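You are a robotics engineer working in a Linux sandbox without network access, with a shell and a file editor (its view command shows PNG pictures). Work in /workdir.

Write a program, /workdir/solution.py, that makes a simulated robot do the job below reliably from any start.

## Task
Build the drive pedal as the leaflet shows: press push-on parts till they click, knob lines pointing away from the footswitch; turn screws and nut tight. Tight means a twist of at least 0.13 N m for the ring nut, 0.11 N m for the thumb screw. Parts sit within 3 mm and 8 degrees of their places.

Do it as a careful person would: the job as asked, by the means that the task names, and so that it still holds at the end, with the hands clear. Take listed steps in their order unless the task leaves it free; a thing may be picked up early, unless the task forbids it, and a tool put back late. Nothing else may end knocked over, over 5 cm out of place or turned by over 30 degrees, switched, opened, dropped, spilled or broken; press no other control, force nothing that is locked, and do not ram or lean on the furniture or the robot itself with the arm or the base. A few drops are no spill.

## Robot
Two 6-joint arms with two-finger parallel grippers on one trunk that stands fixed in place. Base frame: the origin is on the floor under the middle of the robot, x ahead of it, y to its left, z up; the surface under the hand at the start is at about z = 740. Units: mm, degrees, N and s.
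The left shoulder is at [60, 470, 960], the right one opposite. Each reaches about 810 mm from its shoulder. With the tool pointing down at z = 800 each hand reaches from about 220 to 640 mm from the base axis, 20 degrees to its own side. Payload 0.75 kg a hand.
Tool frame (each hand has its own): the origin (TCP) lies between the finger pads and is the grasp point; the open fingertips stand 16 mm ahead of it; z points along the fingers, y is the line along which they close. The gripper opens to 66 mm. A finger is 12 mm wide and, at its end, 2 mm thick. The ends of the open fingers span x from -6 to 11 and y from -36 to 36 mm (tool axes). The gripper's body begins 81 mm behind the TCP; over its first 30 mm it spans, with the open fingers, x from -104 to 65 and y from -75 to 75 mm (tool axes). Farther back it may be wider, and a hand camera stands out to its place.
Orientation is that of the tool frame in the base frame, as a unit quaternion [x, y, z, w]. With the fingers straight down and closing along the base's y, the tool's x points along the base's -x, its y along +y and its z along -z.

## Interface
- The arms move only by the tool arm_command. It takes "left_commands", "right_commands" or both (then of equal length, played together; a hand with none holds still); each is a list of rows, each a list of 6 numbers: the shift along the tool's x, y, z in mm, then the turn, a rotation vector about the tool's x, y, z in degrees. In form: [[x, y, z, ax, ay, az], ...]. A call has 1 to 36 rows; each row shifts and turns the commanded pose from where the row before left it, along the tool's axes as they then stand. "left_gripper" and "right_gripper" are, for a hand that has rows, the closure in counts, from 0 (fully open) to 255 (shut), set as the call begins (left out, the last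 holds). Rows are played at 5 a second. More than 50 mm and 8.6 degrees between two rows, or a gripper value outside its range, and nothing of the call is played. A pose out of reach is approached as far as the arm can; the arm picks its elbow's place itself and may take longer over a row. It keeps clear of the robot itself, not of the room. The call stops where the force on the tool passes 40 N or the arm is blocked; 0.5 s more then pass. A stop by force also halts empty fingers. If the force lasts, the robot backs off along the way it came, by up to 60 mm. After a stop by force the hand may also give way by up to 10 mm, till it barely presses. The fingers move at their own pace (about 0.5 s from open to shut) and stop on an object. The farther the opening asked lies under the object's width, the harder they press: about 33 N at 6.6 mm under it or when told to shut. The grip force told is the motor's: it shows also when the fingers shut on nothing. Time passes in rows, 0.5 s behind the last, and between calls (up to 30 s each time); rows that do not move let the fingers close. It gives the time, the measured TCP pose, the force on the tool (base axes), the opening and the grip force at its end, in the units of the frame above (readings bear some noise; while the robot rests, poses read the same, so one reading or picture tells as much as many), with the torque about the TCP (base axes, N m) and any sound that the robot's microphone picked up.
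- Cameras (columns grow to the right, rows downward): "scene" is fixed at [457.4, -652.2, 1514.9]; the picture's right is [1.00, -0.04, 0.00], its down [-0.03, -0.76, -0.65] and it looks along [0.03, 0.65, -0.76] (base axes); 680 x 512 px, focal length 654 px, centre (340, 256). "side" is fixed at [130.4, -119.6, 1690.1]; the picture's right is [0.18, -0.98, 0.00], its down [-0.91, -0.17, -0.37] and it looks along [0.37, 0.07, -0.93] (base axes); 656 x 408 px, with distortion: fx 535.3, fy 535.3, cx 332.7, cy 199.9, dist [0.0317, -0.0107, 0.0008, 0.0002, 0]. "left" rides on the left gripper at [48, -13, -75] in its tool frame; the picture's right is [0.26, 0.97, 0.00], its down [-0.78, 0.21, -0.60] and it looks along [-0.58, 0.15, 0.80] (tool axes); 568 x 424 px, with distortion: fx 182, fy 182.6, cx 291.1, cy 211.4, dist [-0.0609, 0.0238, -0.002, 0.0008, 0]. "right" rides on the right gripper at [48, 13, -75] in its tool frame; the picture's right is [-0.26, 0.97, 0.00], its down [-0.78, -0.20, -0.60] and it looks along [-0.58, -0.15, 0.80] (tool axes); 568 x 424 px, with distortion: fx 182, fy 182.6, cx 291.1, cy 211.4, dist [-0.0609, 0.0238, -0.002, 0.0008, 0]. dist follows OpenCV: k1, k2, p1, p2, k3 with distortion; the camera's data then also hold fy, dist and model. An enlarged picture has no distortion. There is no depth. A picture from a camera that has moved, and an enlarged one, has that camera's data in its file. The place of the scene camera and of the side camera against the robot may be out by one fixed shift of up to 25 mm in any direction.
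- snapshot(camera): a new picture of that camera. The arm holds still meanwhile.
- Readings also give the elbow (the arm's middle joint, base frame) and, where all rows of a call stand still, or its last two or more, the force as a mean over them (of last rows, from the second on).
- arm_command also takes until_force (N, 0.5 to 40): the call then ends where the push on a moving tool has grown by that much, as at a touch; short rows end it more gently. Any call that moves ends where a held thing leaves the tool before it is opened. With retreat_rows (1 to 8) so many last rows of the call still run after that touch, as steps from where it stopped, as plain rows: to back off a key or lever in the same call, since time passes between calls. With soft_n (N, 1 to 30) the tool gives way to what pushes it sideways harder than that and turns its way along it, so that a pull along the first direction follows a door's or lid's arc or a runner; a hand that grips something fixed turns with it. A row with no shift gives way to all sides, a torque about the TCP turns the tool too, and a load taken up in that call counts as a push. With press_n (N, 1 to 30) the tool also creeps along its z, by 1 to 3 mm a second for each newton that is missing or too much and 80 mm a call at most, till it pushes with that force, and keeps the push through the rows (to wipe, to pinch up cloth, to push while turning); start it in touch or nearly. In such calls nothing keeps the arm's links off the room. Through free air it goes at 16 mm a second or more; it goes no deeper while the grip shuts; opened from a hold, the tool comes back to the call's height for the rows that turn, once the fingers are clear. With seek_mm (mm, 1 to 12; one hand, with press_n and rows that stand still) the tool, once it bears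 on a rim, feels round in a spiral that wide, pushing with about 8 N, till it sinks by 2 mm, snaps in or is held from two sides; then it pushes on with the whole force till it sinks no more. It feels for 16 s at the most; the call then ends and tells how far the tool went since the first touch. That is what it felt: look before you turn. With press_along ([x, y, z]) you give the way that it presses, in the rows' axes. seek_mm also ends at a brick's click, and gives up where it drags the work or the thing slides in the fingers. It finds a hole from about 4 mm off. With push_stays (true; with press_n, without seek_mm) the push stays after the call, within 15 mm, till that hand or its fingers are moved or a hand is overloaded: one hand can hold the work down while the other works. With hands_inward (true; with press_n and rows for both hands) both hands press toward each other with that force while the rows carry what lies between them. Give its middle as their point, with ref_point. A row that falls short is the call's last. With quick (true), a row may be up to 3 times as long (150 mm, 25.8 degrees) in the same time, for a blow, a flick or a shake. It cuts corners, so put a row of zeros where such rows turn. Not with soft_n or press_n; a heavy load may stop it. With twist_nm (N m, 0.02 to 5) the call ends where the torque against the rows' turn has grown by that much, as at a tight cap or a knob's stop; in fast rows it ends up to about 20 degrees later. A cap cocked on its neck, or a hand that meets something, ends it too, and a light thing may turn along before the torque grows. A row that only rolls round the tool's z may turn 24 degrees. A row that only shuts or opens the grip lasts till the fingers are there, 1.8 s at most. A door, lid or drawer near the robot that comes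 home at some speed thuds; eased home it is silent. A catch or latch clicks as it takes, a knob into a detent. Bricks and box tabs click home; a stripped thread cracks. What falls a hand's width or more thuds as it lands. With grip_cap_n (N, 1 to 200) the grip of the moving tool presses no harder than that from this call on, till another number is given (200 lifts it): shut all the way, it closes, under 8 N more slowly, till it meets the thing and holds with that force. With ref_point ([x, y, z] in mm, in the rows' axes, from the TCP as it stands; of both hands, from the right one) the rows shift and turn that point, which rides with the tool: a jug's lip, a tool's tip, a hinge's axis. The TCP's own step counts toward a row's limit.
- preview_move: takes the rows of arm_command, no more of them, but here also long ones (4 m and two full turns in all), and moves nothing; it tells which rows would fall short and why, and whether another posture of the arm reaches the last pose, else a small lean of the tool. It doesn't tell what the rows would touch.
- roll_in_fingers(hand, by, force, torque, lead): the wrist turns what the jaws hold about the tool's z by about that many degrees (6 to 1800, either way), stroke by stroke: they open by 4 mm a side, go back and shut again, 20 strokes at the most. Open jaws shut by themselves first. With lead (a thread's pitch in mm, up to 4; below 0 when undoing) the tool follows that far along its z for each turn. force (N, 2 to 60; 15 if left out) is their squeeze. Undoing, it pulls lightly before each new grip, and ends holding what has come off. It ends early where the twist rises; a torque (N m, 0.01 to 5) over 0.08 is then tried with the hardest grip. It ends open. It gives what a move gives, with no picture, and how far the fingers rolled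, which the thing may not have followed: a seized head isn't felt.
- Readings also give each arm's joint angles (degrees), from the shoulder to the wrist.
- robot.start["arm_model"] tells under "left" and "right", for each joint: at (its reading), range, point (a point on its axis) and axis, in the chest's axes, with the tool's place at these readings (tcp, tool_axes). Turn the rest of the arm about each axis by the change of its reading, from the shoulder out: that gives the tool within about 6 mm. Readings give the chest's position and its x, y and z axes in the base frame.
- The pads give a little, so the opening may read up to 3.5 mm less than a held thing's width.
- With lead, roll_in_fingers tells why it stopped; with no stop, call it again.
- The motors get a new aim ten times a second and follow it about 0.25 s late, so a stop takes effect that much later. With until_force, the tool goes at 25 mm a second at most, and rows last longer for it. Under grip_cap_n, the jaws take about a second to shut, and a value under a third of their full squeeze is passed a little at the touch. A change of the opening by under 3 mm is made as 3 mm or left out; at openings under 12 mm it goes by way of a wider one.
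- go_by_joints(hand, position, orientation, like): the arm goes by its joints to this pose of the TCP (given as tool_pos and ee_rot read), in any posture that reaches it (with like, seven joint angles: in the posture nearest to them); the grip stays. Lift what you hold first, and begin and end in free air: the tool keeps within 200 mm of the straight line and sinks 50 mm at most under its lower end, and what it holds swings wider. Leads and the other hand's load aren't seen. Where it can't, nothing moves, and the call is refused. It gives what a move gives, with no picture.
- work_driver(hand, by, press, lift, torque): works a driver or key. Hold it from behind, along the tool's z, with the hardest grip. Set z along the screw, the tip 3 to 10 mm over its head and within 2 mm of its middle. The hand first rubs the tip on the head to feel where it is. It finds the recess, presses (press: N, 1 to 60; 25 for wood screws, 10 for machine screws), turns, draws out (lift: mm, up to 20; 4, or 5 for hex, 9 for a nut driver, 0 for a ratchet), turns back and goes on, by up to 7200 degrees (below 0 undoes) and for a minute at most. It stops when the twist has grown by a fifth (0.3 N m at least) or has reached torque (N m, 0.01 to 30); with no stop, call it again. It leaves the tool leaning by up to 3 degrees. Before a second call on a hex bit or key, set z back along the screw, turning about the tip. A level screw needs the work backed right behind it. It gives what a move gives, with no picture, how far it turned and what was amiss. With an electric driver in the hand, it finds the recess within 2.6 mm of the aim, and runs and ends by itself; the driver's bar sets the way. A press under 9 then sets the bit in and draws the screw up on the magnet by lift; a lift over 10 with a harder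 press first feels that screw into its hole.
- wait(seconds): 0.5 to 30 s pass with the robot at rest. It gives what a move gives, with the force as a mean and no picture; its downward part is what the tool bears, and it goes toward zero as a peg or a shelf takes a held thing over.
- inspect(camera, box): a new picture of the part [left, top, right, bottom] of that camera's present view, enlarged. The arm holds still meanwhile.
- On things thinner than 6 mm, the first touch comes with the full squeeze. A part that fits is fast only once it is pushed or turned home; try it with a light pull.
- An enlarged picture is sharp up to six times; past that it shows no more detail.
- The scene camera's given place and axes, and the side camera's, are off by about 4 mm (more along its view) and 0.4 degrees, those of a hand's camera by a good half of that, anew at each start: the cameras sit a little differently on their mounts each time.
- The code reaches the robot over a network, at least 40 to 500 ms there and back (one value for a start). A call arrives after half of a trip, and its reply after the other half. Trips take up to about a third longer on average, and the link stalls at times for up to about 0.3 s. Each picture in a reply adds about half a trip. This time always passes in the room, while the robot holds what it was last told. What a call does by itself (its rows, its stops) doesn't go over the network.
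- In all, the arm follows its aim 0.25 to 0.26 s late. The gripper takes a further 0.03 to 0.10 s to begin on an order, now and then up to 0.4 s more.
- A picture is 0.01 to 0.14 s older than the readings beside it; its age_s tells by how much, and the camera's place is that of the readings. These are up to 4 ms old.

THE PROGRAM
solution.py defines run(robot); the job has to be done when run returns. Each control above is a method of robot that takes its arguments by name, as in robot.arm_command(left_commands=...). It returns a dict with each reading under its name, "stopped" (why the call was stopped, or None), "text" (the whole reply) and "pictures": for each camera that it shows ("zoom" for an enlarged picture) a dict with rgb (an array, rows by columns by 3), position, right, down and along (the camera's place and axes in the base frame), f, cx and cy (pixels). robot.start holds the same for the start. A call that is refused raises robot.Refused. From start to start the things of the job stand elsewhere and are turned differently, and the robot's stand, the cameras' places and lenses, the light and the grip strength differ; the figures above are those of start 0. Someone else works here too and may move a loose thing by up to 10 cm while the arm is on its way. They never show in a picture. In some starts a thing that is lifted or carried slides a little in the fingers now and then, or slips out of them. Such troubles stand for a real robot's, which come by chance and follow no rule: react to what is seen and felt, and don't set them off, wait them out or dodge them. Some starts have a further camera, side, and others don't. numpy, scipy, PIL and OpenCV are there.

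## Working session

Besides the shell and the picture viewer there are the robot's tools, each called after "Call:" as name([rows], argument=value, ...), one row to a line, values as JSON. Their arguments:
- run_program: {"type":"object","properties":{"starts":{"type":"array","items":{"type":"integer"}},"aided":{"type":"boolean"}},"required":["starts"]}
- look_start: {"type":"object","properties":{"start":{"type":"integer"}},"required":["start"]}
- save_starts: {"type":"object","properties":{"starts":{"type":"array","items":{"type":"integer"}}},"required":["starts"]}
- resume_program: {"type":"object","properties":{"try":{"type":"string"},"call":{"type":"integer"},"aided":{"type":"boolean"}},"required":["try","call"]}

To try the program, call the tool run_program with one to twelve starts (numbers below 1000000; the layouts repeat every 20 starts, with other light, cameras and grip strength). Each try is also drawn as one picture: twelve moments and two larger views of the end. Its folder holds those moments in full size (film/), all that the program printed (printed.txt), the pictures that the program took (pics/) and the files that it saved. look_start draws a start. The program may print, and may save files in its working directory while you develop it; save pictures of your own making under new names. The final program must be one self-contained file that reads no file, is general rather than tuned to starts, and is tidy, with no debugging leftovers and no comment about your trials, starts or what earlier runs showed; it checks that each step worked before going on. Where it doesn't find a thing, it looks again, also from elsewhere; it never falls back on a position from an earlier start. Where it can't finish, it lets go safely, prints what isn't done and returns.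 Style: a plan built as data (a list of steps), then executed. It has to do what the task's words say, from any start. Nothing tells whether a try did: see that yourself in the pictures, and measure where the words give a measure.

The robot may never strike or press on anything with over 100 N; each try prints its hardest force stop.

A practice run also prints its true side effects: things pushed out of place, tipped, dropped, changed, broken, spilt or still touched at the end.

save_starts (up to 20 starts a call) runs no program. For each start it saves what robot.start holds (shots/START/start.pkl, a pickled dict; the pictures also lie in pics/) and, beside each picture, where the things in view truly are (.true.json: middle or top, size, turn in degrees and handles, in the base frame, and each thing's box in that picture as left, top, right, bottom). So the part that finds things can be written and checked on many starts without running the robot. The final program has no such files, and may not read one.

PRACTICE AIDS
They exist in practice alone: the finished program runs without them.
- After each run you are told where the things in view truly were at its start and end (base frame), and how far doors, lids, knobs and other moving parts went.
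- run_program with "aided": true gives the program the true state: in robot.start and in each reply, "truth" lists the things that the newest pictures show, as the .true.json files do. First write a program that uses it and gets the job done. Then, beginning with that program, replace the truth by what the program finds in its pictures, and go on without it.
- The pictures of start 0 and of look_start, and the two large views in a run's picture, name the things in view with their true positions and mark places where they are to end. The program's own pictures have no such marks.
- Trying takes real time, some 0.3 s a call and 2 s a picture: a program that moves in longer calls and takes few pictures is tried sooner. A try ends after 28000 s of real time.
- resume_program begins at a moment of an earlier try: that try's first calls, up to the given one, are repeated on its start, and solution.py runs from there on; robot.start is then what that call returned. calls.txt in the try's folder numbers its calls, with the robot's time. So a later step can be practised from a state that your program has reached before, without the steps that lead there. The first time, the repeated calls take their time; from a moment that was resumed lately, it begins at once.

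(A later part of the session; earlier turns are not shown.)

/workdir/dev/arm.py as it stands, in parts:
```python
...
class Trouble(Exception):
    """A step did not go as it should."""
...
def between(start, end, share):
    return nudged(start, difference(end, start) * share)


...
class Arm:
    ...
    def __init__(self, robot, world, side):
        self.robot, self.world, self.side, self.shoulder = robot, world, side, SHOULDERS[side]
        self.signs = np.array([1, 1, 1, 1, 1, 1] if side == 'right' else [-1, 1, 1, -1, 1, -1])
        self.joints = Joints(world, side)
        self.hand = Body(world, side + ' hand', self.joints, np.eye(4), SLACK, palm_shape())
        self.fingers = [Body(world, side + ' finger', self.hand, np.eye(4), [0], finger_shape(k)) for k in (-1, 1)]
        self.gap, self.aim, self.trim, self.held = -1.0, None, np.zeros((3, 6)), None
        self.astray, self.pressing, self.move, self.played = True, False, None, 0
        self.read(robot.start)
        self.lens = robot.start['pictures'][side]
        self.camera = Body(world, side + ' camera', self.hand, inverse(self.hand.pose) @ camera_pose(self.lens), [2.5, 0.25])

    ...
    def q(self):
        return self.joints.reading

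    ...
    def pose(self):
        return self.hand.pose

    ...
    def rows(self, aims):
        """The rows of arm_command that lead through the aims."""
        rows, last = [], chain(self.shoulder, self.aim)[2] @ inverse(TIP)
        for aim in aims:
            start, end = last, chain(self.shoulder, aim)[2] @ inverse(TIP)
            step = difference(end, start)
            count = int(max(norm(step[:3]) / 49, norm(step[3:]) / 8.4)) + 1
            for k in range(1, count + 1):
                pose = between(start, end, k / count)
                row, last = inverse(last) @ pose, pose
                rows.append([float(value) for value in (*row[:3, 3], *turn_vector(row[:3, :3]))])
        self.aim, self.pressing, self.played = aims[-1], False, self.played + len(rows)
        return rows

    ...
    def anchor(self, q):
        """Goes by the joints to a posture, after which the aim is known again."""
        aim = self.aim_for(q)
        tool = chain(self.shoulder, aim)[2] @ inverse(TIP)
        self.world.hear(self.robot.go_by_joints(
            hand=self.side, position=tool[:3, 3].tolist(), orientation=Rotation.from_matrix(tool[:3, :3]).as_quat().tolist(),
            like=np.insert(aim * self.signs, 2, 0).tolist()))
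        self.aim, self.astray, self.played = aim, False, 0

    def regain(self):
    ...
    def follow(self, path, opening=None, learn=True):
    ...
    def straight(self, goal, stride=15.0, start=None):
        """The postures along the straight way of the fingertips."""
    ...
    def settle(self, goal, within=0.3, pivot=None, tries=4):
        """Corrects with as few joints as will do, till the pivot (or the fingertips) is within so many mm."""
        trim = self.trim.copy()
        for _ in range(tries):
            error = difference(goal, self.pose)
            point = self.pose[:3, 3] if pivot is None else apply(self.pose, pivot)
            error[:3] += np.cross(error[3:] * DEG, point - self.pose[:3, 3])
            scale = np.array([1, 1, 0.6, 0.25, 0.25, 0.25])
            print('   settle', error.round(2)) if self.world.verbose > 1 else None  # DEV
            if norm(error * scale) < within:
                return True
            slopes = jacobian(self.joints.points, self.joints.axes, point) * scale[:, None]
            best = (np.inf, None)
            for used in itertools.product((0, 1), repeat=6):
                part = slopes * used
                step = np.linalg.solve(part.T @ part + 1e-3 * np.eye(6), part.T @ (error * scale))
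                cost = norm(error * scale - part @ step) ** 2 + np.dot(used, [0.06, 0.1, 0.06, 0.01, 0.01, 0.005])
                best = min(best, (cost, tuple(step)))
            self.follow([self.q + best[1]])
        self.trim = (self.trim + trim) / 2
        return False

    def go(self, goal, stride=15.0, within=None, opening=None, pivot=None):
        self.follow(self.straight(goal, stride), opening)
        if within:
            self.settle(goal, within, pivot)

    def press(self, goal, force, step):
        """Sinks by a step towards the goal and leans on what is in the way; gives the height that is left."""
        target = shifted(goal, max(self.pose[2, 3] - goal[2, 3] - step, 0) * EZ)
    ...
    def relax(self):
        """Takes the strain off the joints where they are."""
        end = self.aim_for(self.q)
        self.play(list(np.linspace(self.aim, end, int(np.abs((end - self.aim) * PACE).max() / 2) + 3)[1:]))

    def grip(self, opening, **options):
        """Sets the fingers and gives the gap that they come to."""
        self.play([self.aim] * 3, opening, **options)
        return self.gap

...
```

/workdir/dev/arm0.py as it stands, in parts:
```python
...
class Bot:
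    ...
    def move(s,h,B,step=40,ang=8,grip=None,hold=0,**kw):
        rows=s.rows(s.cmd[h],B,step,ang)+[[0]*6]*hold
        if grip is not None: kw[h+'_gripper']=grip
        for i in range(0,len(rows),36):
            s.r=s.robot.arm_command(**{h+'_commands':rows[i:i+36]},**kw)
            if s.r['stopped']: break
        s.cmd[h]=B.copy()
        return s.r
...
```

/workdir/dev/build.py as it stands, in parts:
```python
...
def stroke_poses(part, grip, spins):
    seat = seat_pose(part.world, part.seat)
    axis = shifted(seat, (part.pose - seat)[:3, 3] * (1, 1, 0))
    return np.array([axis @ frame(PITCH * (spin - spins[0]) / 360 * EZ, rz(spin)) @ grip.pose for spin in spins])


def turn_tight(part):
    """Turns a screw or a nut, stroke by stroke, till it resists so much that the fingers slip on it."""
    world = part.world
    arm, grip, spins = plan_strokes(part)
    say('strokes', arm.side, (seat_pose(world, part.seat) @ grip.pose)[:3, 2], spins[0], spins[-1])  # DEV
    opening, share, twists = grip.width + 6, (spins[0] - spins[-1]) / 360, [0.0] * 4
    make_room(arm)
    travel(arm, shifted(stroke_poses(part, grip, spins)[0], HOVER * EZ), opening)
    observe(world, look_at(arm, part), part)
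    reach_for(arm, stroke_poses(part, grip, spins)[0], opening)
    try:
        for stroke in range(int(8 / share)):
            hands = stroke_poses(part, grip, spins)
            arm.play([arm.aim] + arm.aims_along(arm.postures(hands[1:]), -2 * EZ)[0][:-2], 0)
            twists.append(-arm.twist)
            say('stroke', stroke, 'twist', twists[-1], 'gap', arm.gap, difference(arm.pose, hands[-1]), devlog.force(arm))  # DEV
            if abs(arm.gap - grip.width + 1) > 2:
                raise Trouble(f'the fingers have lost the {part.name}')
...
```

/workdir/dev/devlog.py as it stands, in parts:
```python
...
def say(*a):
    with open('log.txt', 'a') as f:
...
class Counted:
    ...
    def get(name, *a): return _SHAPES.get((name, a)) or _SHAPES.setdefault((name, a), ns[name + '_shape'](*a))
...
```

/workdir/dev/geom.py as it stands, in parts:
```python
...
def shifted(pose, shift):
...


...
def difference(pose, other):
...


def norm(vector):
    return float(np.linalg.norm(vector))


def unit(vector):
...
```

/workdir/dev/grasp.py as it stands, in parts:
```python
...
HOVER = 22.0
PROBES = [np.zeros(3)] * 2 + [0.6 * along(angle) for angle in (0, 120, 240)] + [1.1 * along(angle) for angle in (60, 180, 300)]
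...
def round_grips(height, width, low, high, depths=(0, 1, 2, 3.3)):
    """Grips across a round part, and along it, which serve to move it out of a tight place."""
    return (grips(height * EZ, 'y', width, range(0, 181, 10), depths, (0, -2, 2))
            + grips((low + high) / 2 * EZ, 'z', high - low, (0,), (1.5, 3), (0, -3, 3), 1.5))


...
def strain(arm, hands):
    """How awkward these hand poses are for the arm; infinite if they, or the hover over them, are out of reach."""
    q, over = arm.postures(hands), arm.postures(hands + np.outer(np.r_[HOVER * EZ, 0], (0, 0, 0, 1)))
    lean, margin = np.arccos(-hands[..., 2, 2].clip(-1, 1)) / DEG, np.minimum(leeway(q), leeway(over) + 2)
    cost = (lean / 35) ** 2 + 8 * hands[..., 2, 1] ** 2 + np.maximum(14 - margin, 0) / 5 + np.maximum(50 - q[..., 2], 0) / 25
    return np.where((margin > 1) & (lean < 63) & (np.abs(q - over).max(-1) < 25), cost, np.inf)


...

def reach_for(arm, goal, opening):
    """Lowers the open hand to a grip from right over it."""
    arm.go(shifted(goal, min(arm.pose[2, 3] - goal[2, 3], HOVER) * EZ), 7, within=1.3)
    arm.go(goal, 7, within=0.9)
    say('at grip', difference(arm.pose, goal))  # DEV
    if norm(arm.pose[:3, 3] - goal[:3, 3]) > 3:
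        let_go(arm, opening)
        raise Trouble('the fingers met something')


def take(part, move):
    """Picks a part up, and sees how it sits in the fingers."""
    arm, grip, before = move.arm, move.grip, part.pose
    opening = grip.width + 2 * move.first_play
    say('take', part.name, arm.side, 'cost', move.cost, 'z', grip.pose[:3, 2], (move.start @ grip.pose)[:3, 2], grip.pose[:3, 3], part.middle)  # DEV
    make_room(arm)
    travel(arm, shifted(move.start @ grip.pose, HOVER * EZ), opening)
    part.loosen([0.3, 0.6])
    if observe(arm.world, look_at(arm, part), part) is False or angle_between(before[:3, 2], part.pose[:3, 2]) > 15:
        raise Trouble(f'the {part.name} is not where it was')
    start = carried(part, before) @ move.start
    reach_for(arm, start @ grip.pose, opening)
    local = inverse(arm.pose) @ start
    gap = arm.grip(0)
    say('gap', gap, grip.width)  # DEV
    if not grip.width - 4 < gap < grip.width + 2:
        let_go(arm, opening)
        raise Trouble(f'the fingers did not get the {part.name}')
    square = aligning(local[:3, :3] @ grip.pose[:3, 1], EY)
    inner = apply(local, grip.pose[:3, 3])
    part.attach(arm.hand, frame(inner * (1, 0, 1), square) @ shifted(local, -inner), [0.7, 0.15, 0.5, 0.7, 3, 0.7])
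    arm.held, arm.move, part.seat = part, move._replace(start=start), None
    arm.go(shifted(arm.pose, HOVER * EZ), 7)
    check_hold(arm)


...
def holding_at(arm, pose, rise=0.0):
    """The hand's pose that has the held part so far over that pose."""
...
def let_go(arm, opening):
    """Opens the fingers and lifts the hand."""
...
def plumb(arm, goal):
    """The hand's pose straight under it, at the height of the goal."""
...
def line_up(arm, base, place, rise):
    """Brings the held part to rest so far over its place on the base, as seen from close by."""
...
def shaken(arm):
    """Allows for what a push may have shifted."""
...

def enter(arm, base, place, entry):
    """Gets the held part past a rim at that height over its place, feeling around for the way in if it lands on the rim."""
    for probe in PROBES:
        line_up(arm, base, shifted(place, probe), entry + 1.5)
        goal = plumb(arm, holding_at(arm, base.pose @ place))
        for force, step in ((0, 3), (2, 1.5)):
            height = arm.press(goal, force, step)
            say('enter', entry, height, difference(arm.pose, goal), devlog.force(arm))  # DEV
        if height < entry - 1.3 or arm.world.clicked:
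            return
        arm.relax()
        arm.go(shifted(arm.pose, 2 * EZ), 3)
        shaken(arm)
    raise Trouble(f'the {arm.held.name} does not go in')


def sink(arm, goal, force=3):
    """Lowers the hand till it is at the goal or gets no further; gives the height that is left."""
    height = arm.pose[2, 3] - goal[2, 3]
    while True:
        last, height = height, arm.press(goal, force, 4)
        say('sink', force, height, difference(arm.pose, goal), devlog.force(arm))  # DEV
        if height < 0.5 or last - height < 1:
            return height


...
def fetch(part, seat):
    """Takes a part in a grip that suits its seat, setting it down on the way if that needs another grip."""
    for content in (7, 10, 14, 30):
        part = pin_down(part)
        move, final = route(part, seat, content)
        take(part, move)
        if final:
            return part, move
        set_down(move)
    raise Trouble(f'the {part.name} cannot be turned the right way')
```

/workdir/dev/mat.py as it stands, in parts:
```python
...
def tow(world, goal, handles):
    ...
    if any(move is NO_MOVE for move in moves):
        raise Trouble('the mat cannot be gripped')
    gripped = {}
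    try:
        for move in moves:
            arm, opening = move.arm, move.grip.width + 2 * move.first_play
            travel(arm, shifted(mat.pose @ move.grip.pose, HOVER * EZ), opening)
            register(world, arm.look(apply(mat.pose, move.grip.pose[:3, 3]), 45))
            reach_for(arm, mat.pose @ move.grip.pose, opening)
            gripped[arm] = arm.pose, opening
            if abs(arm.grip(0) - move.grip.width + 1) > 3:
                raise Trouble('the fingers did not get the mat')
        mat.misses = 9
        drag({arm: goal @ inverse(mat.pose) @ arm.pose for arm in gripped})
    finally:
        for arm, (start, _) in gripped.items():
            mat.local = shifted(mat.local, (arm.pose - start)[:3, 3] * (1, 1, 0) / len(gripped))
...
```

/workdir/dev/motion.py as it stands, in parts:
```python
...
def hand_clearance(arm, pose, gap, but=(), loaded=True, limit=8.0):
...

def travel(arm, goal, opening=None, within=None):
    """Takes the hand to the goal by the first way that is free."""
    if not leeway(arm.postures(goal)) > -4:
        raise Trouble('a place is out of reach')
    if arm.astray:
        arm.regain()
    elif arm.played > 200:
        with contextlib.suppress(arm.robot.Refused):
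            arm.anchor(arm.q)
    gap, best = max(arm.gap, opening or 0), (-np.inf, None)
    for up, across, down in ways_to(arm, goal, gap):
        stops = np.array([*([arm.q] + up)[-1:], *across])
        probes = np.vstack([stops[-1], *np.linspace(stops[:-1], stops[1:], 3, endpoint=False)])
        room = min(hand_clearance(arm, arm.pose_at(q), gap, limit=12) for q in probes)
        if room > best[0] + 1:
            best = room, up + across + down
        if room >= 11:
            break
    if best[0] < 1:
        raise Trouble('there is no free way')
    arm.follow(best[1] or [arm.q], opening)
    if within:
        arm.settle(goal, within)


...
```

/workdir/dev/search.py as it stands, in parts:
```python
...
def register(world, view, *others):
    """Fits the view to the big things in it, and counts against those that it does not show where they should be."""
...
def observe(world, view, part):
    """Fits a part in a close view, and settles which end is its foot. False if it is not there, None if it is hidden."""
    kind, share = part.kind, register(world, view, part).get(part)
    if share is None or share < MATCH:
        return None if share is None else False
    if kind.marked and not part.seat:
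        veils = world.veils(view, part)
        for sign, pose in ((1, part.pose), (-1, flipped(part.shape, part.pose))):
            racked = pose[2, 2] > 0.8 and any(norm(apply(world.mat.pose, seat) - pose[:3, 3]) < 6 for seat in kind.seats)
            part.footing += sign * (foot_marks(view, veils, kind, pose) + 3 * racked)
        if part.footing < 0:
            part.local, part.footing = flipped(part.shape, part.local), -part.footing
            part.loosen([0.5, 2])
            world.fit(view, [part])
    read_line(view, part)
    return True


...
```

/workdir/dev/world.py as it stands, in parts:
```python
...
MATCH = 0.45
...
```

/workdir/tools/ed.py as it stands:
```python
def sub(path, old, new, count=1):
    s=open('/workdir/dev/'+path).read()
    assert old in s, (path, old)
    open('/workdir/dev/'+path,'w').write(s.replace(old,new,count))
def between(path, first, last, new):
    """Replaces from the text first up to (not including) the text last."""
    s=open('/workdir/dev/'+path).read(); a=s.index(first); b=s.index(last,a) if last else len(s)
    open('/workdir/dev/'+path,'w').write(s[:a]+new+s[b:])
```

View /workdir/view/s.png

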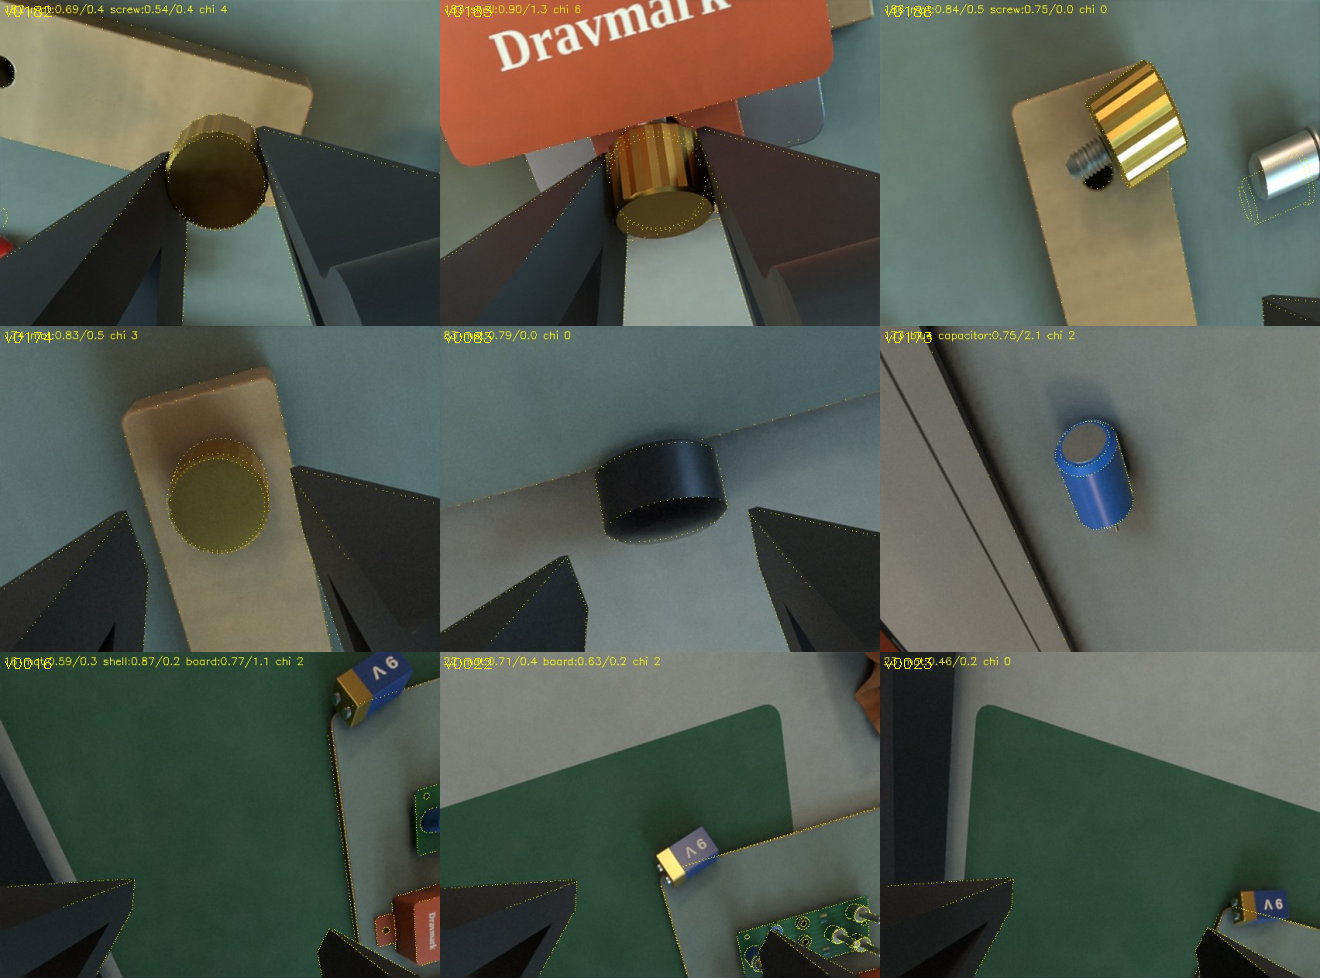

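```bash
cd /workdir; cat > /tmp/e3.py <<'EOF'
from ed import *
# ---- re-anchoring by the way travelled
sub('arm.py',"self.astray, self.pressing, self.move, self.played = True, False, None, 0","self.astray, self.pressing, self.move, self.played = True, False, None, 0.0")
sub('arm.py',"""            count = int(max(norm(step[:3]) / 49, norm(step[3:]) / 8.4)) + 1
""","""            count = int(max(norm(step[:3]) / 49, norm(step[3:]) / 8.4)) + 1
            self.played += norm(step[:3]) + 2 * norm(step[3:])
""")
sub('arm.py',"self.aim, self.pressing, self.played = aims[-1], False, self.played + len(rows)","self.aim, self.pressing = aims[-1], False")
sub('arm.py','''        self.aim, self.astray, self.played = aim, False, 0
''','''        self.aim, self.astray, self.played = aim, False, 0.0

    def refresh(self, limit=330.0):
        """Rows add up small errors in the aim; after so many mm of them, sets it anew."""
        if self.played > limit:
            with contextlib.suppress(self.robot.Refused):
                self.anchor(self.q)
''')
sub('arm.py','''        trim = self.trim.copy()
        for _ in range(tries):''','''        trim = self.trim.copy()
        self.refresh()
        for _ in range(tries):''')
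sub('arm.py','''        self.follow(self.straight(goal, stride), opening)
        if within:
''','''        if within:
            self.refresh()
        self.follow(self.straight(goal, stride), opening)
        if within:
''')
sub('motion.py','''    elif arm.played > 200:
        with contextlib.suppress(arm.robot.Refused):
            arm.anchor(arm.q)
''','''    arm.refresh(2500)
''')
sub('motion.py','def travel(arm, goal, opening=None, within=None):','def travel(arm, goal, opening=None):')
sub('motion.py','''    arm.follow(best[1] or [arm.q], opening)
    if within:
        arm.settle(goal, within)
''','''    arm.follow(best[1] or [arm.q], opening)
''')
# ---- grips
sub('grasp.py',"(0,), (1.5, 3), (0, -3, 3), 1.5))","(0,), (1.5, 3), (0, -2.5, 2.5, -4.5, 4.5), 1.5))")
sub('grasp.py',"np.maximum(50 - q[..., 2], 0) / 25","np.maximum(55 - q[..., 2], 0) / 12")
sub('grasp.py',"for content in (7, 10, 14, 30):","for content in (7, 7, 10, 14, 30):")
between('grasp.py','def reach_for(arm, goal, opening):','def take(part, move):','''def reach_for(arm, goal, opening, part):
    """Lowers the open hand to a grip on a part; where things stand close, it passes them a little to one side."""
    def room(shift):
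        return min(hand_clearance(arm, shifted(goal, shift + rise * EZ), opening, [part], False, 3.0) for rise in (2, 6, 10, 15))

    side = unit(np.cross(goal[:3, 1], EZ))
    shift = max((0 * side, 2.5 * side, -2.5 * side), key=lambda shift: room(shift) - 0.3 * norm(shift))
    arm.go(shifted(goal, shift + min(arm.pose[2, 3] - goal[2, 3], HOVER) * EZ), 7, within=1.3)
    if shift.any():
        arm.go(shifted(goal, shift + EZ), 5)
    arm.go(goal, 5, within=0.9)
    say('at grip', difference(arm.pose, goal), shift)  # DEV
    if norm(arm.pose[:3, 3] - goal[:3, 3]) > 3:
        let_go(arm, opening)
        raise Trouble('the fingers met something')


''')
sub('grasp.py','reach_for(arm, start @ grip.pose, opening)','reach_for(arm, start @ grip.pose, opening, part)')
sub('mat.py','reach_for(arm, mat.pose @ move.grip.pose, opening)','reach_for(arm, mat.pose @ move.grip.pose, opening, mat)')
sub('build.py','reach_for(arm, stroke_poses(part, grip, spins)[0], opening)','reach_for(arm, stroke_poses(part, grip, spins)[0], opening, part)')
between('grasp.py','def enter(arm, base, place, entry):','def sink(arm, goal','''def enter(arm, base, place, entry):
    """Gets the held part past a rim at that height over its place, feeling around for the way in if it lands on the rim."""
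    stray = np.zeros(3)
    for probe in PROBES:
        line_up(arm, base, shifted(place, probe), entry + 1.5)
        goal = plumb(arm, holding_at(arm, base.pose @ place))
        for force, step in ((0, 3), (2, 1.5)):
            height = arm.press(shifted(goal, -stray), force, step)
            say('enter', entry, height, difference(arm.pose, goal), devlog.force(arm))  # DEV
        if height < entry - 1.3 or arm.world.clicked:
            return
        stray = np.clip(stray + 0.6 * (arm.pose - goal)[:3, 3] * (1, 1, 0), -2, 2)
        arm.relax()
        arm.go(shifted(arm.pose, 2 * EZ), 3)
        shaken(arm)
    raise Trouble(f'the {arm.held.name} does not go in')


''')
sub('search.py','''    """Fits a part in a close view, and settles which end is its foot. False if it is not there, None if it is hidden."""
    kind, share = part.kind, register(world, view, part).get(part)
    if share is None or share < MATCH:
        return None if share is None else False
''','''    """Fits a part in a close view, and settles which end is its foot. False if it is not there, None if that is unclear."""
    kind, share = part.kind, register(world, view, part).get(part)
    if share is None or share < MATCH:
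        return None if share is None or share > 0.33 else False
''')
EOF
PYTHONPATH=tools python3 /tmp/e3.py; grep -n "within=" dev/*.py | grep travel; cat dev/vis.py | sed -n 1,60p
```

```text
from models import *  # DEV


# ---------------------------------------------------------------- pictures

def camera_pose(picture):
    u, _, v = np.linalg.svd(np.array([picture['right'], picture['down'], picture['along']], float).T)
    return frame(picture['position'], u @ v)


class View:
    """An undistorted picture and the camera that took it."""

    def __init__(self, picture, camera):
        self.rgb, self.camera, self.pose = picture['rgb'], camera, camera.pose
        self.height, self.width = self.rgb.shape[:2]
        self.focal = np.array([picture['f'], picture.get('fy', picture['f'])], float)
        self.centre = np.array([picture['cx'], picture['cy']], float) - 0.5
        self.brightness, self.cache = float(np.median(self.rgb[::4, ::4].mean(2))) + 4, {}
        self.grain = float(np.median(np.linalg.norm(self.smooth(0.7)[::4, 2::4] - self.smooth(0.7)[::4, :-2:4], axis=2)))

    @property
    def eye(self):
        return self.pose[:3, 3]

    def project(self, points):
        local = (points - self.eye) @ self.pose[:3, :3]
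        return local[..., :2] / np.maximum(local[..., 2:], 1e-3) * self.focal + self.centre

    def scale(self, point):
        """Pixels for each millimetre at that point."""
        return self.focal[0] / max((point - self.eye) @ self.pose[:3, 2], 10.0)

    def rays(self, pixels):
        flat = (np.asarray(pixels, float) - self.centre) / self.focal
        return np.concatenate([flat, np.ones_like(flat[..., :1])], -1) @ self.pose[:3, :3].T

    def on_level(self, pixels, z):
        rays = self.rays(pixels)
        return self.eye + rays * (z - self.eye[2]) / np.minimum(rays[..., 2:], -1e-3)

    def inside(self, pixels, margin=4):
        return ((pixels > margin) & (pixels < np.array([self.width, self.height]) - 1 - margin)).all(-1)

    def normals(self, points, tangents):
        """The pixels of edge points, and the edges' normals in the picture."""
        pixels = self.project(points)
        run = unit(self.project(points + 0.1 * tangents) - pixels)
        return pixels, np.stack([-run[..., 1], run[..., 0]], -1)

    def slopes(self, points, normals, pivot):
        """How each point moves along its normal when it is shifted, or turned about the pivot."""
        local = (points - self.eye) @ self.pose[:3, :3]
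        scaled = normals * self.focal / local[:, 2:]
        shift = np.c_[scaled, -(scaled * local[:, :2]).sum(1) / local[:, 2]] @ self.pose[:3, :3].T
        return np.c_[shift, np.cross(points - pivot, shift) * DEG]

    def smooth(self, blur):
        if blur not in self.cache:
            self.cache[blur] = cv2.GaussianBlur(np.sqrt(self.rgb.astype(np.float32) + 6) * 16, (0, 0), blur)
```

```bash
cd /workdir; wc -l dev/*.py; ls tools; cat /tmp/stub042.py
```

```text
   288 dev/arm.py
    36 dev/arm0.py
   294 dev/build.py
    94 dev/devlog.py
    18 dev/dv.py
   236 dev/find.py
   111 dev/geom.py
   380 dev/grasp.py
    49 dev/kin.py
    21 dev/lab.py
   139 dev/mat.py
   143 dev/models.py
   159 dev/motion.py
    23 dev/off.py
   279 dev/search.py
   164 dev/shape.py
   203 dev/vis.py
   144 dev/world.py
  2781 total
__pycache__
bench.py
bundle.py
close.py
cols.py
drift.py
ed.py
fing.py
fing2.py
fing3.py
fric.py
geofit.py
handfit.py
kinfit.py
l.sh
leaf.py
m2.py
miss.py
mkset.py
montage.py
ortho.py
partfit.py
plot.py
prep.py
prof.py
replay.py
sheet.py
surv.py
tri.py
truths.py
import sys, os; sys.path.insert(0,'/workdir/dev')
import build as M, devlog
from build import *
def tr(part):
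    ts=[t for t in devlog.STATE.get('truth',[]) if part.name.split()[-1] in t.get('name','') and norm(np.array(t.get('centre',(0,0,0)))-part.middle)<15]
    return [{k:v for k,v in t.items() if k not in('box','size','name')} for t in ts]
def run(robot):
    devlog.STATE.update(limit=3500, patience=14)
    st=int(os.getcwd().split('start')[-1])
    keep=[{1,8,9,10,11,12},{1,8,13,14,15,16},{0,1,2,3,4,5,6,7,8}][st%3]
    skip=[s for k,s in enumerate(SEATS) if k not in keep]
    EXP.update(truth=tr, attempts=4, skip=skip)
    w=make_world(devlog.Counted(robot))
    for n,step in enumerate(PLAN):
        if step.details and step.details[0] in skip or st%3==2 and n>12: continue
        say('STEP',n,step.title)
        t=carry_out(w,step)
        if t: say('GAVE UP',n,t); carry_out(w,CLEAR_HANDS)
        for p in w.parts:
            if step.details and p.seat is not None and p.seat==step.details[0]: say('truth',tr(p), 'est', p.middle)
        devlog.save(w,f'p{n}',vars(M))
```

```bash
cd /workdir; cat dev/build.py
```

```text
from mat import *  # DEV


# ---------------------------------------------------------------- fitting the parts

Seat = collections.namedtuple('Seat', 'name base place entries fixing')
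EXP = {}  # DEV
PITCH, TIGHT = 1.0, {'screw': 0.11, 'nut': 0.13}


def base_of(world, seat):
    return world.plate if seat.base == 'plate' else parts_of(world, seat.base)[0]


def seat_pose(world, seat):
    return base_of(world, seat).pose @ frame(seat.place)


def misfit(part, seat):
    """By how much a part is beside its seat and over it, and by how many degrees it is turned from it."""
    local = inverse(seat_pose(part.world, seat)) @ part.pose
    spins = part.kind.round and part.name not in KEYED_GRIPS
    return norm(local[:2, 3]), local[2, 3], angle_between(local[:3, 2], EZ) if spins else norm(turn_vector(local[:3, :3]))


def sits(part, seat):
    """Whether a part lies in its seat, or has at least entered it, if it is one to be pushed or turned home."""
    beside, over, turned = misfit(part, seat)
    say('sits', part.name, beside, over, turned, part.fast)  # DEV
    if seat.fixing is None:
        return beside < 1.8 and abs(over) < 2 and turned < (10 if part.kind.round else 4)
    return beside < 4 and -3 < over < seat.entries[-1] - 0.8 and turned < (6 if part.name in KEYED_GRIPS and not part.fast else 15)


def occupant(world, seat):
    """The part that is in a seat, if any."""
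    for part in parts_of(world, seat.name):
        if not part.seat and norm(misfit(part, seat)[:2]) < 15 and sits(part, seat):
            part.seat, part.fast = seat, seat.fixing is None
        if part.seat == seat:
            return part
    return None


def push_home(arm, goal):
    """Pushes ever harder, till a click has been heard."""
    with contextlib.suppress(Trouble):
        for force in range(4, 38, 3):
            if arm.world.clicked or arm.force > 36 or arm.pose[2, 3] - goal[2, 3] < -2.5:
                return
            arm.press(shifted(goal, -EZ), force, 2)
            say('push', force, difference(arm.pose, goal), devlog.force(arm))  # DEV


def insert(world, seat):
    """Fetches a part, and leaves it in its seat."""
    loose = [part for part in world.parts if part.name == seat.name and not part.seat]
    part, move = fetch(max(loose, key=lambda part: 3 * part.known + part.pose[2, 2]), seat_pose(world, seat))
    arm, base = move.arm, base_of(world, seat)
    place = frame(seat.place, rz(heading((inverse(base.pose) @ move.end)[:3, 0])))
    travel(arm, holding_at(arm, base.pose @ place, seat.entries[0] + 13))
    check_hold(arm)
    if part.name in KEYED_GRIPS and not part.lined:
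        raise Trouble(f'the line of the {part.name} does not show')
    world.clicked = False
    for entry in seat.entries:
        enter(arm, base, place, entry)
    goal = plumb(arm, holding_at(arm, base.pose @ place))
    try:
        sink(arm, goal)
        if seat.fixing == 'click':
            push_home(arm, goal)
    finally:
        arm.relax()
        arm.held = None
        part.put(base, part.pose, [1, 2])
        part.seat, part.fast = seat, seat.fixing is None or seat.fixing == 'click' and world.clicked
        say('down', misfit(part, seat))  # DEV
        let_go(arm, move.grip.width + 2 * move.last_play)
        shaken(arm)
    return arm


def press_top(part):
    """Presses on a part with shut fingers till it clicks."""
    world, top = part.world, part.shape.high[2]
    options = all_round(grips(top * EZ, 'y', 0, (0, 10, 20), (0,)), 30)
    stations = [Station(arm, part, [part.pose], options=options) for arm in world.arms]
    move = cheapest(map(plan_move, stations, stations))
    if move is NO_MOVE:
        raise Trouble(f'the {part.name} cannot be pressed')
    arm = move.arm
    make_room(arm)
    travel(arm, shifted(part.pose @ move.grip.pose, HOVER * EZ), 0)
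    observe(world, look_at(arm, part), part)
    world.clicked = False
    arm.go(shifted(part.pose @ move.grip.pose, 2 * EZ), 7, within=0.9)
    push_home(arm, plumb(arm, shifted(part.pose @ move.grip.pose, -misfit(part, part.seat)[1] * EZ)))
    firmly = arm.force > 30
    arm.relax()
    let_go(arm, 30)
    shaken(arm)
    part.loosen([0.1, 0.1, 2, 0.5, 0.5, 0])
    part.fast = world.clicked or firmly and observe(world, look_at(arm, part), part) and misfit(part, part.seat)[1] < 0.8
    return arm


def plan_strokes(part):
    """The arm, the grip, and the spins of the seat from first to last, with which the fingers can turn a part the farthest."""
    seat, spins, best = seat_pose(part.world, part.seat), np.arange(0, 360, 3), (-np.inf, None)
    for arm in part.world.arms:
        station = Station(arm, part, [seat @ frame(rotation=rz(-spin)) for spin in spins], options=TURNING_GRIPS[part.name])
        for grip, costs in zip(station.options, station.costs):
            hands = station.poses @ grip.pose
            free = [np.isfinite(cost) and hand_clearance(arm, hand, grip.width + 4, [part], False, 2) > 0.8 for hand, cost in zip(hands, costs)]
            for first in range(len(spins)):
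                run = [k % len(spins) for k in itertools.takewhile(lambda k: free[k % len(spins)], range(first, first + 33))]
                if len(run) > 6 and np.abs(np.diff(arm.postures(hands[run]), axis=0)).max() < 12:
                    stroke = -spins[first] - np.linspace(0, 3 * (len(run) - 1), math.ceil(3 * (len(run) - 1) / 8.2) + 1)
                    best = max(best, (len(run) - costs[run].max(), arm, grip, stroke), key=lambda plan: plan[0])
    if best[1] is None:
        raise Trouble(f'there is no room to turn the {part.name}')
    return best[1:]


def stroke_poses(part, grip, spins):
    seat = seat_pose(part.world, part.seat)
    axis = shifted(seat, (part.pose - seat)[:3, 3] * (1, 1, 0))
    return np.array([axis @ frame(PITCH * (spin - spins[0]) / 360 * EZ, rz(spin)) @ grip.pose for spin in spins])


def turn_tight(part):
    """Turns a screw or a nut, stroke by stroke, till it resists so much that the fingers slip on it."""
    world = part.world
    arm, grip, spins = plan_strokes(part)
    say('strokes', arm.side, (seat_pose(world, part.seat) @ grip.pose)[:3, 2], spins[0], spins[-1])  # DEV
    opening, share, twists = grip.width + 6, (spins[0] - spins[-1]) / 360, [0.0] * 4
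    make_room(arm)
    travel(arm, shifted(stroke_poses(part, grip, spins)[0], HOVER * EZ), opening)
    observe(world, look_at(arm, part), part)
    reach_for(arm, stroke_poses(part, grip, spins)[0], opening, part)
    try:
        for stroke in range(int(8 / share)):
            hands = stroke_poses(part, grip, spins)
            arm.play([arm.aim] + arm.aims_along(arm.postures(hands[1:]), -2 * EZ)[0][:-2], 0)
            twists.append(-arm.twist)
            say('stroke', stroke, 'twist', twists[-1], 'gap', arm.gap, difference(arm.pose, hands[-1]), devlog.force(arm))  # DEV
            if abs(arm.gap - grip.width + 1) > 2:
                raise Trouble(f'the fingers have lost the {part.name}')
            part.fast = np.mean(twists[-4:]) > TIGHT[part.name] + 0.06
            if part.fast:
                break
            arm.follow(list(arm.postures(hands[-2::-1])), opening)
            part.loosen([0.02, 0.02, 0.7 * PITCH * share, 0.1, 0.1, 0])
            part.local = shifted(part.local, -np.clip(misfit(part, part.seat)[1], 0, PITCH * share) * EZ)
            if stroke % 4 == 0 or twists[-1] > TIGHT[part.name]:
                shaken(arm)
                observe(world, look_at(arm, part), part)
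                say('  seen', np.array(misfit(part, part.seat)), EXP['truth'](part))  # DEV
            say('  back', difference(arm.pose, stroke_poses(part, grip, spins)[0]))  # DEV
            arm.settle(stroke_poses(part, grip, spins)[0], 1.0, tries=2)
    finally:
        arm.relax()
        let_go(arm, opening)
        shaken(arm)
        part.loosen([0.2, 0.2, 2, 1, 1, 0])
    return None


def confirm(part, arm=None):
    """Makes sure by sight that a part is in its seat; if not, it counts as loose again."""
    world, seat, fast = part.world, part.seat, part.fast
    if arm and observe(world, look_at(arm, part), part) and sits(part, seat):
        return
    found = locate(world, part)
    part.fast = fast
    if not (found and sits(part, seat)):
        part.seat, part.fast = None, False
        raise Trouble(f'the {part.name} is not in its place')
    if not part.seat:
        part.put(base_of(world, seat), part.pose, [0.3, 1])
        part.seat = seat


def fit_part(world, seat):
    """Puts a part into its seat and makes it fast there, after any earlier part that is found to be lacking."""
    for earlier in SEATS[:SEATS.index(seat)]:
        if earlier in EXP.get('skip', ()): continue  # DEV
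        if not occupant(world, earlier):
            fit_part(world, earlier)
    arm = None if occupant(world, seat) else insert(world, seat)
    part = occupant(world, seat)
    confirm(part, arm)
    if not part.fast:
        confirm(part, {'click': press_top, 'thread': turn_tight}[seat.fixing](part))
    if not part.fast or misfit(part, seat)[1] > 2:
        part.fast = False
        raise Trouble(f'the {part.name} is not home')


SEATS = [Seat('battery', 'plate', (-63, 0, 7), (13, 4.5), None),
         Seat('board', 'plate', (15, 0, 13), (8,), None),
         *[Seat('transistor', 'board', (-1, y, 7), (4.6,), 'click') for y in (0, 18, -18)],
         Seat('lamp', 'board', (-26, 0, 7), (4.6,), 'click'),
         Seat('yellow capacitor', 'board', (-26, -18, 7), (4.6,), 'click'),
         Seat('blue capacitor', 'board', (-26, 18, 7), (4.6,), 'click'),
         Seat('shell', 'plate', (0, 0, 7), (23, 15), None),
         *[Seat('screw', 'plate', (x, 0, 9.5), (7.9,), 'thread') for x in (90, -90)],
         Seat('washer', 'board', (-49, 0, 28), (20.8, 9.5), None),
         Seat('nut', 'board', (-49, 0, 31), (17.8, 8), 'thread'),
         Seat('cap', 'board', (-49, 0, 42), (6.8,), 'click'),
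         *[Seat('knob', 'board', (x, y, 29), (11.8,), 'click') for x, y in POTS]]


# ---------------------------------------------------------------- carrying out the plan

def put_aside(arm):
    """Leaves the held part at a free place, or else where it was taken from."""
    part, move = arm.held, arm.move
    options = [move.grip._replace(pose=inverse(part.local))]
    rests = [(twin, cost) for pose, cost in (*stopovers(part), (move.start, 5)) for twin in twins(part.kind, pose)]
    station = Station(arm, part, *zip(*rests), options=options)
    found = plan_move(station, station)
    move = move._replace(end=move.start) if found is NO_MOVE else found
    travel(arm, holding_at(arm, move.end, HOVER))
    arm.go(holding_at(arm, move.end, 1.5), 5)
    let_go(arm, move.grip.width + 2 * move.last_play)


def recover(world):
    """Frees the hands after a step went wrong, and makes sure of the mat."""
    for arm in world.arms:
        arm.trim /= 2
        arm.joints.loosen([0.1])
        shaken(arm)
        if arm.held and arm.gap < arm.move.grip.width / 2:
            arm.held.lay(shifted(arm.held.pose, (MAT_TOP + 5 - arm.held.middle[2]) * EZ))
            arm.held.known, arm.held = False, None
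        elif arm.held:
            put_aside(arm)
        if arm.astray:
            arm.regain()
        retire(arm)
        arm.grip(FULL_OPENING)
    if world.mat.misses >= 2:
        measure_mat(world)


Step = collections.namedtuple('Step', 'title action details')


def fitting(seats, verb='fit'):
    return [Step(f'{verb} the {seat.name} at {seat.place[:2]} on the {seat.base}', fit_part, (seat,)) for seat in seats]


PLAN = [Step('find the parts', get_bearings, ()),
        Step('draw the mat near', move_mat, (near_place, PULLING_GRIPS, (30,))),
        *fitting(SEATS[:8]),
        *fitting(SEATS[:2], 'check'),
        *fitting(SEATS[8:10]),
        Step('make room for the near screw', move_mat, (work_place, PUSHING_GRIPS, (20, 25))),
        *fitting(SEATS[10:]),
        Step('put the mat back', move_mat, (home_place, PUSHING_GRIPS, (8, 15, 30)))]
CLEAR_HANDS = Step('take the hands away', recover, ())


def carry_out(world, step):
    """Tries a step several times; gives what went wrong last if it cannot be done."""
    for attempt in range(6):
        try:
            if attempt:
                recover(world)
            step.action(world, *step.details)
            return None
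        except (Trouble, world.arms[0].robot.Refused) as trouble:
            reason = trouble
            say('TROUBLE', trouble)  # DEV
            devlog.trouble()  # DEV
            if attempt == EXP.get('attempts', 6) - 1: break  # DEV
    return reason


def run(robot):
    world = make_world(robot)
    for done, step in enumerate(PLAN):
        trouble = carry_out(world, step)
        if trouble:
            print(f'Giving up: {trouble}. Not done: ' + '; '.join(step.title for step in PLAN[done:]))
            if 0 < done < len(PLAN) - 1:
                carry_out(world, CLEAR_HANDS) or carry_out(world, PLAN[-1])
            break
    else:
        print('The pedal is built.')
    carry_out(world, CLEAR_HANDS)
```

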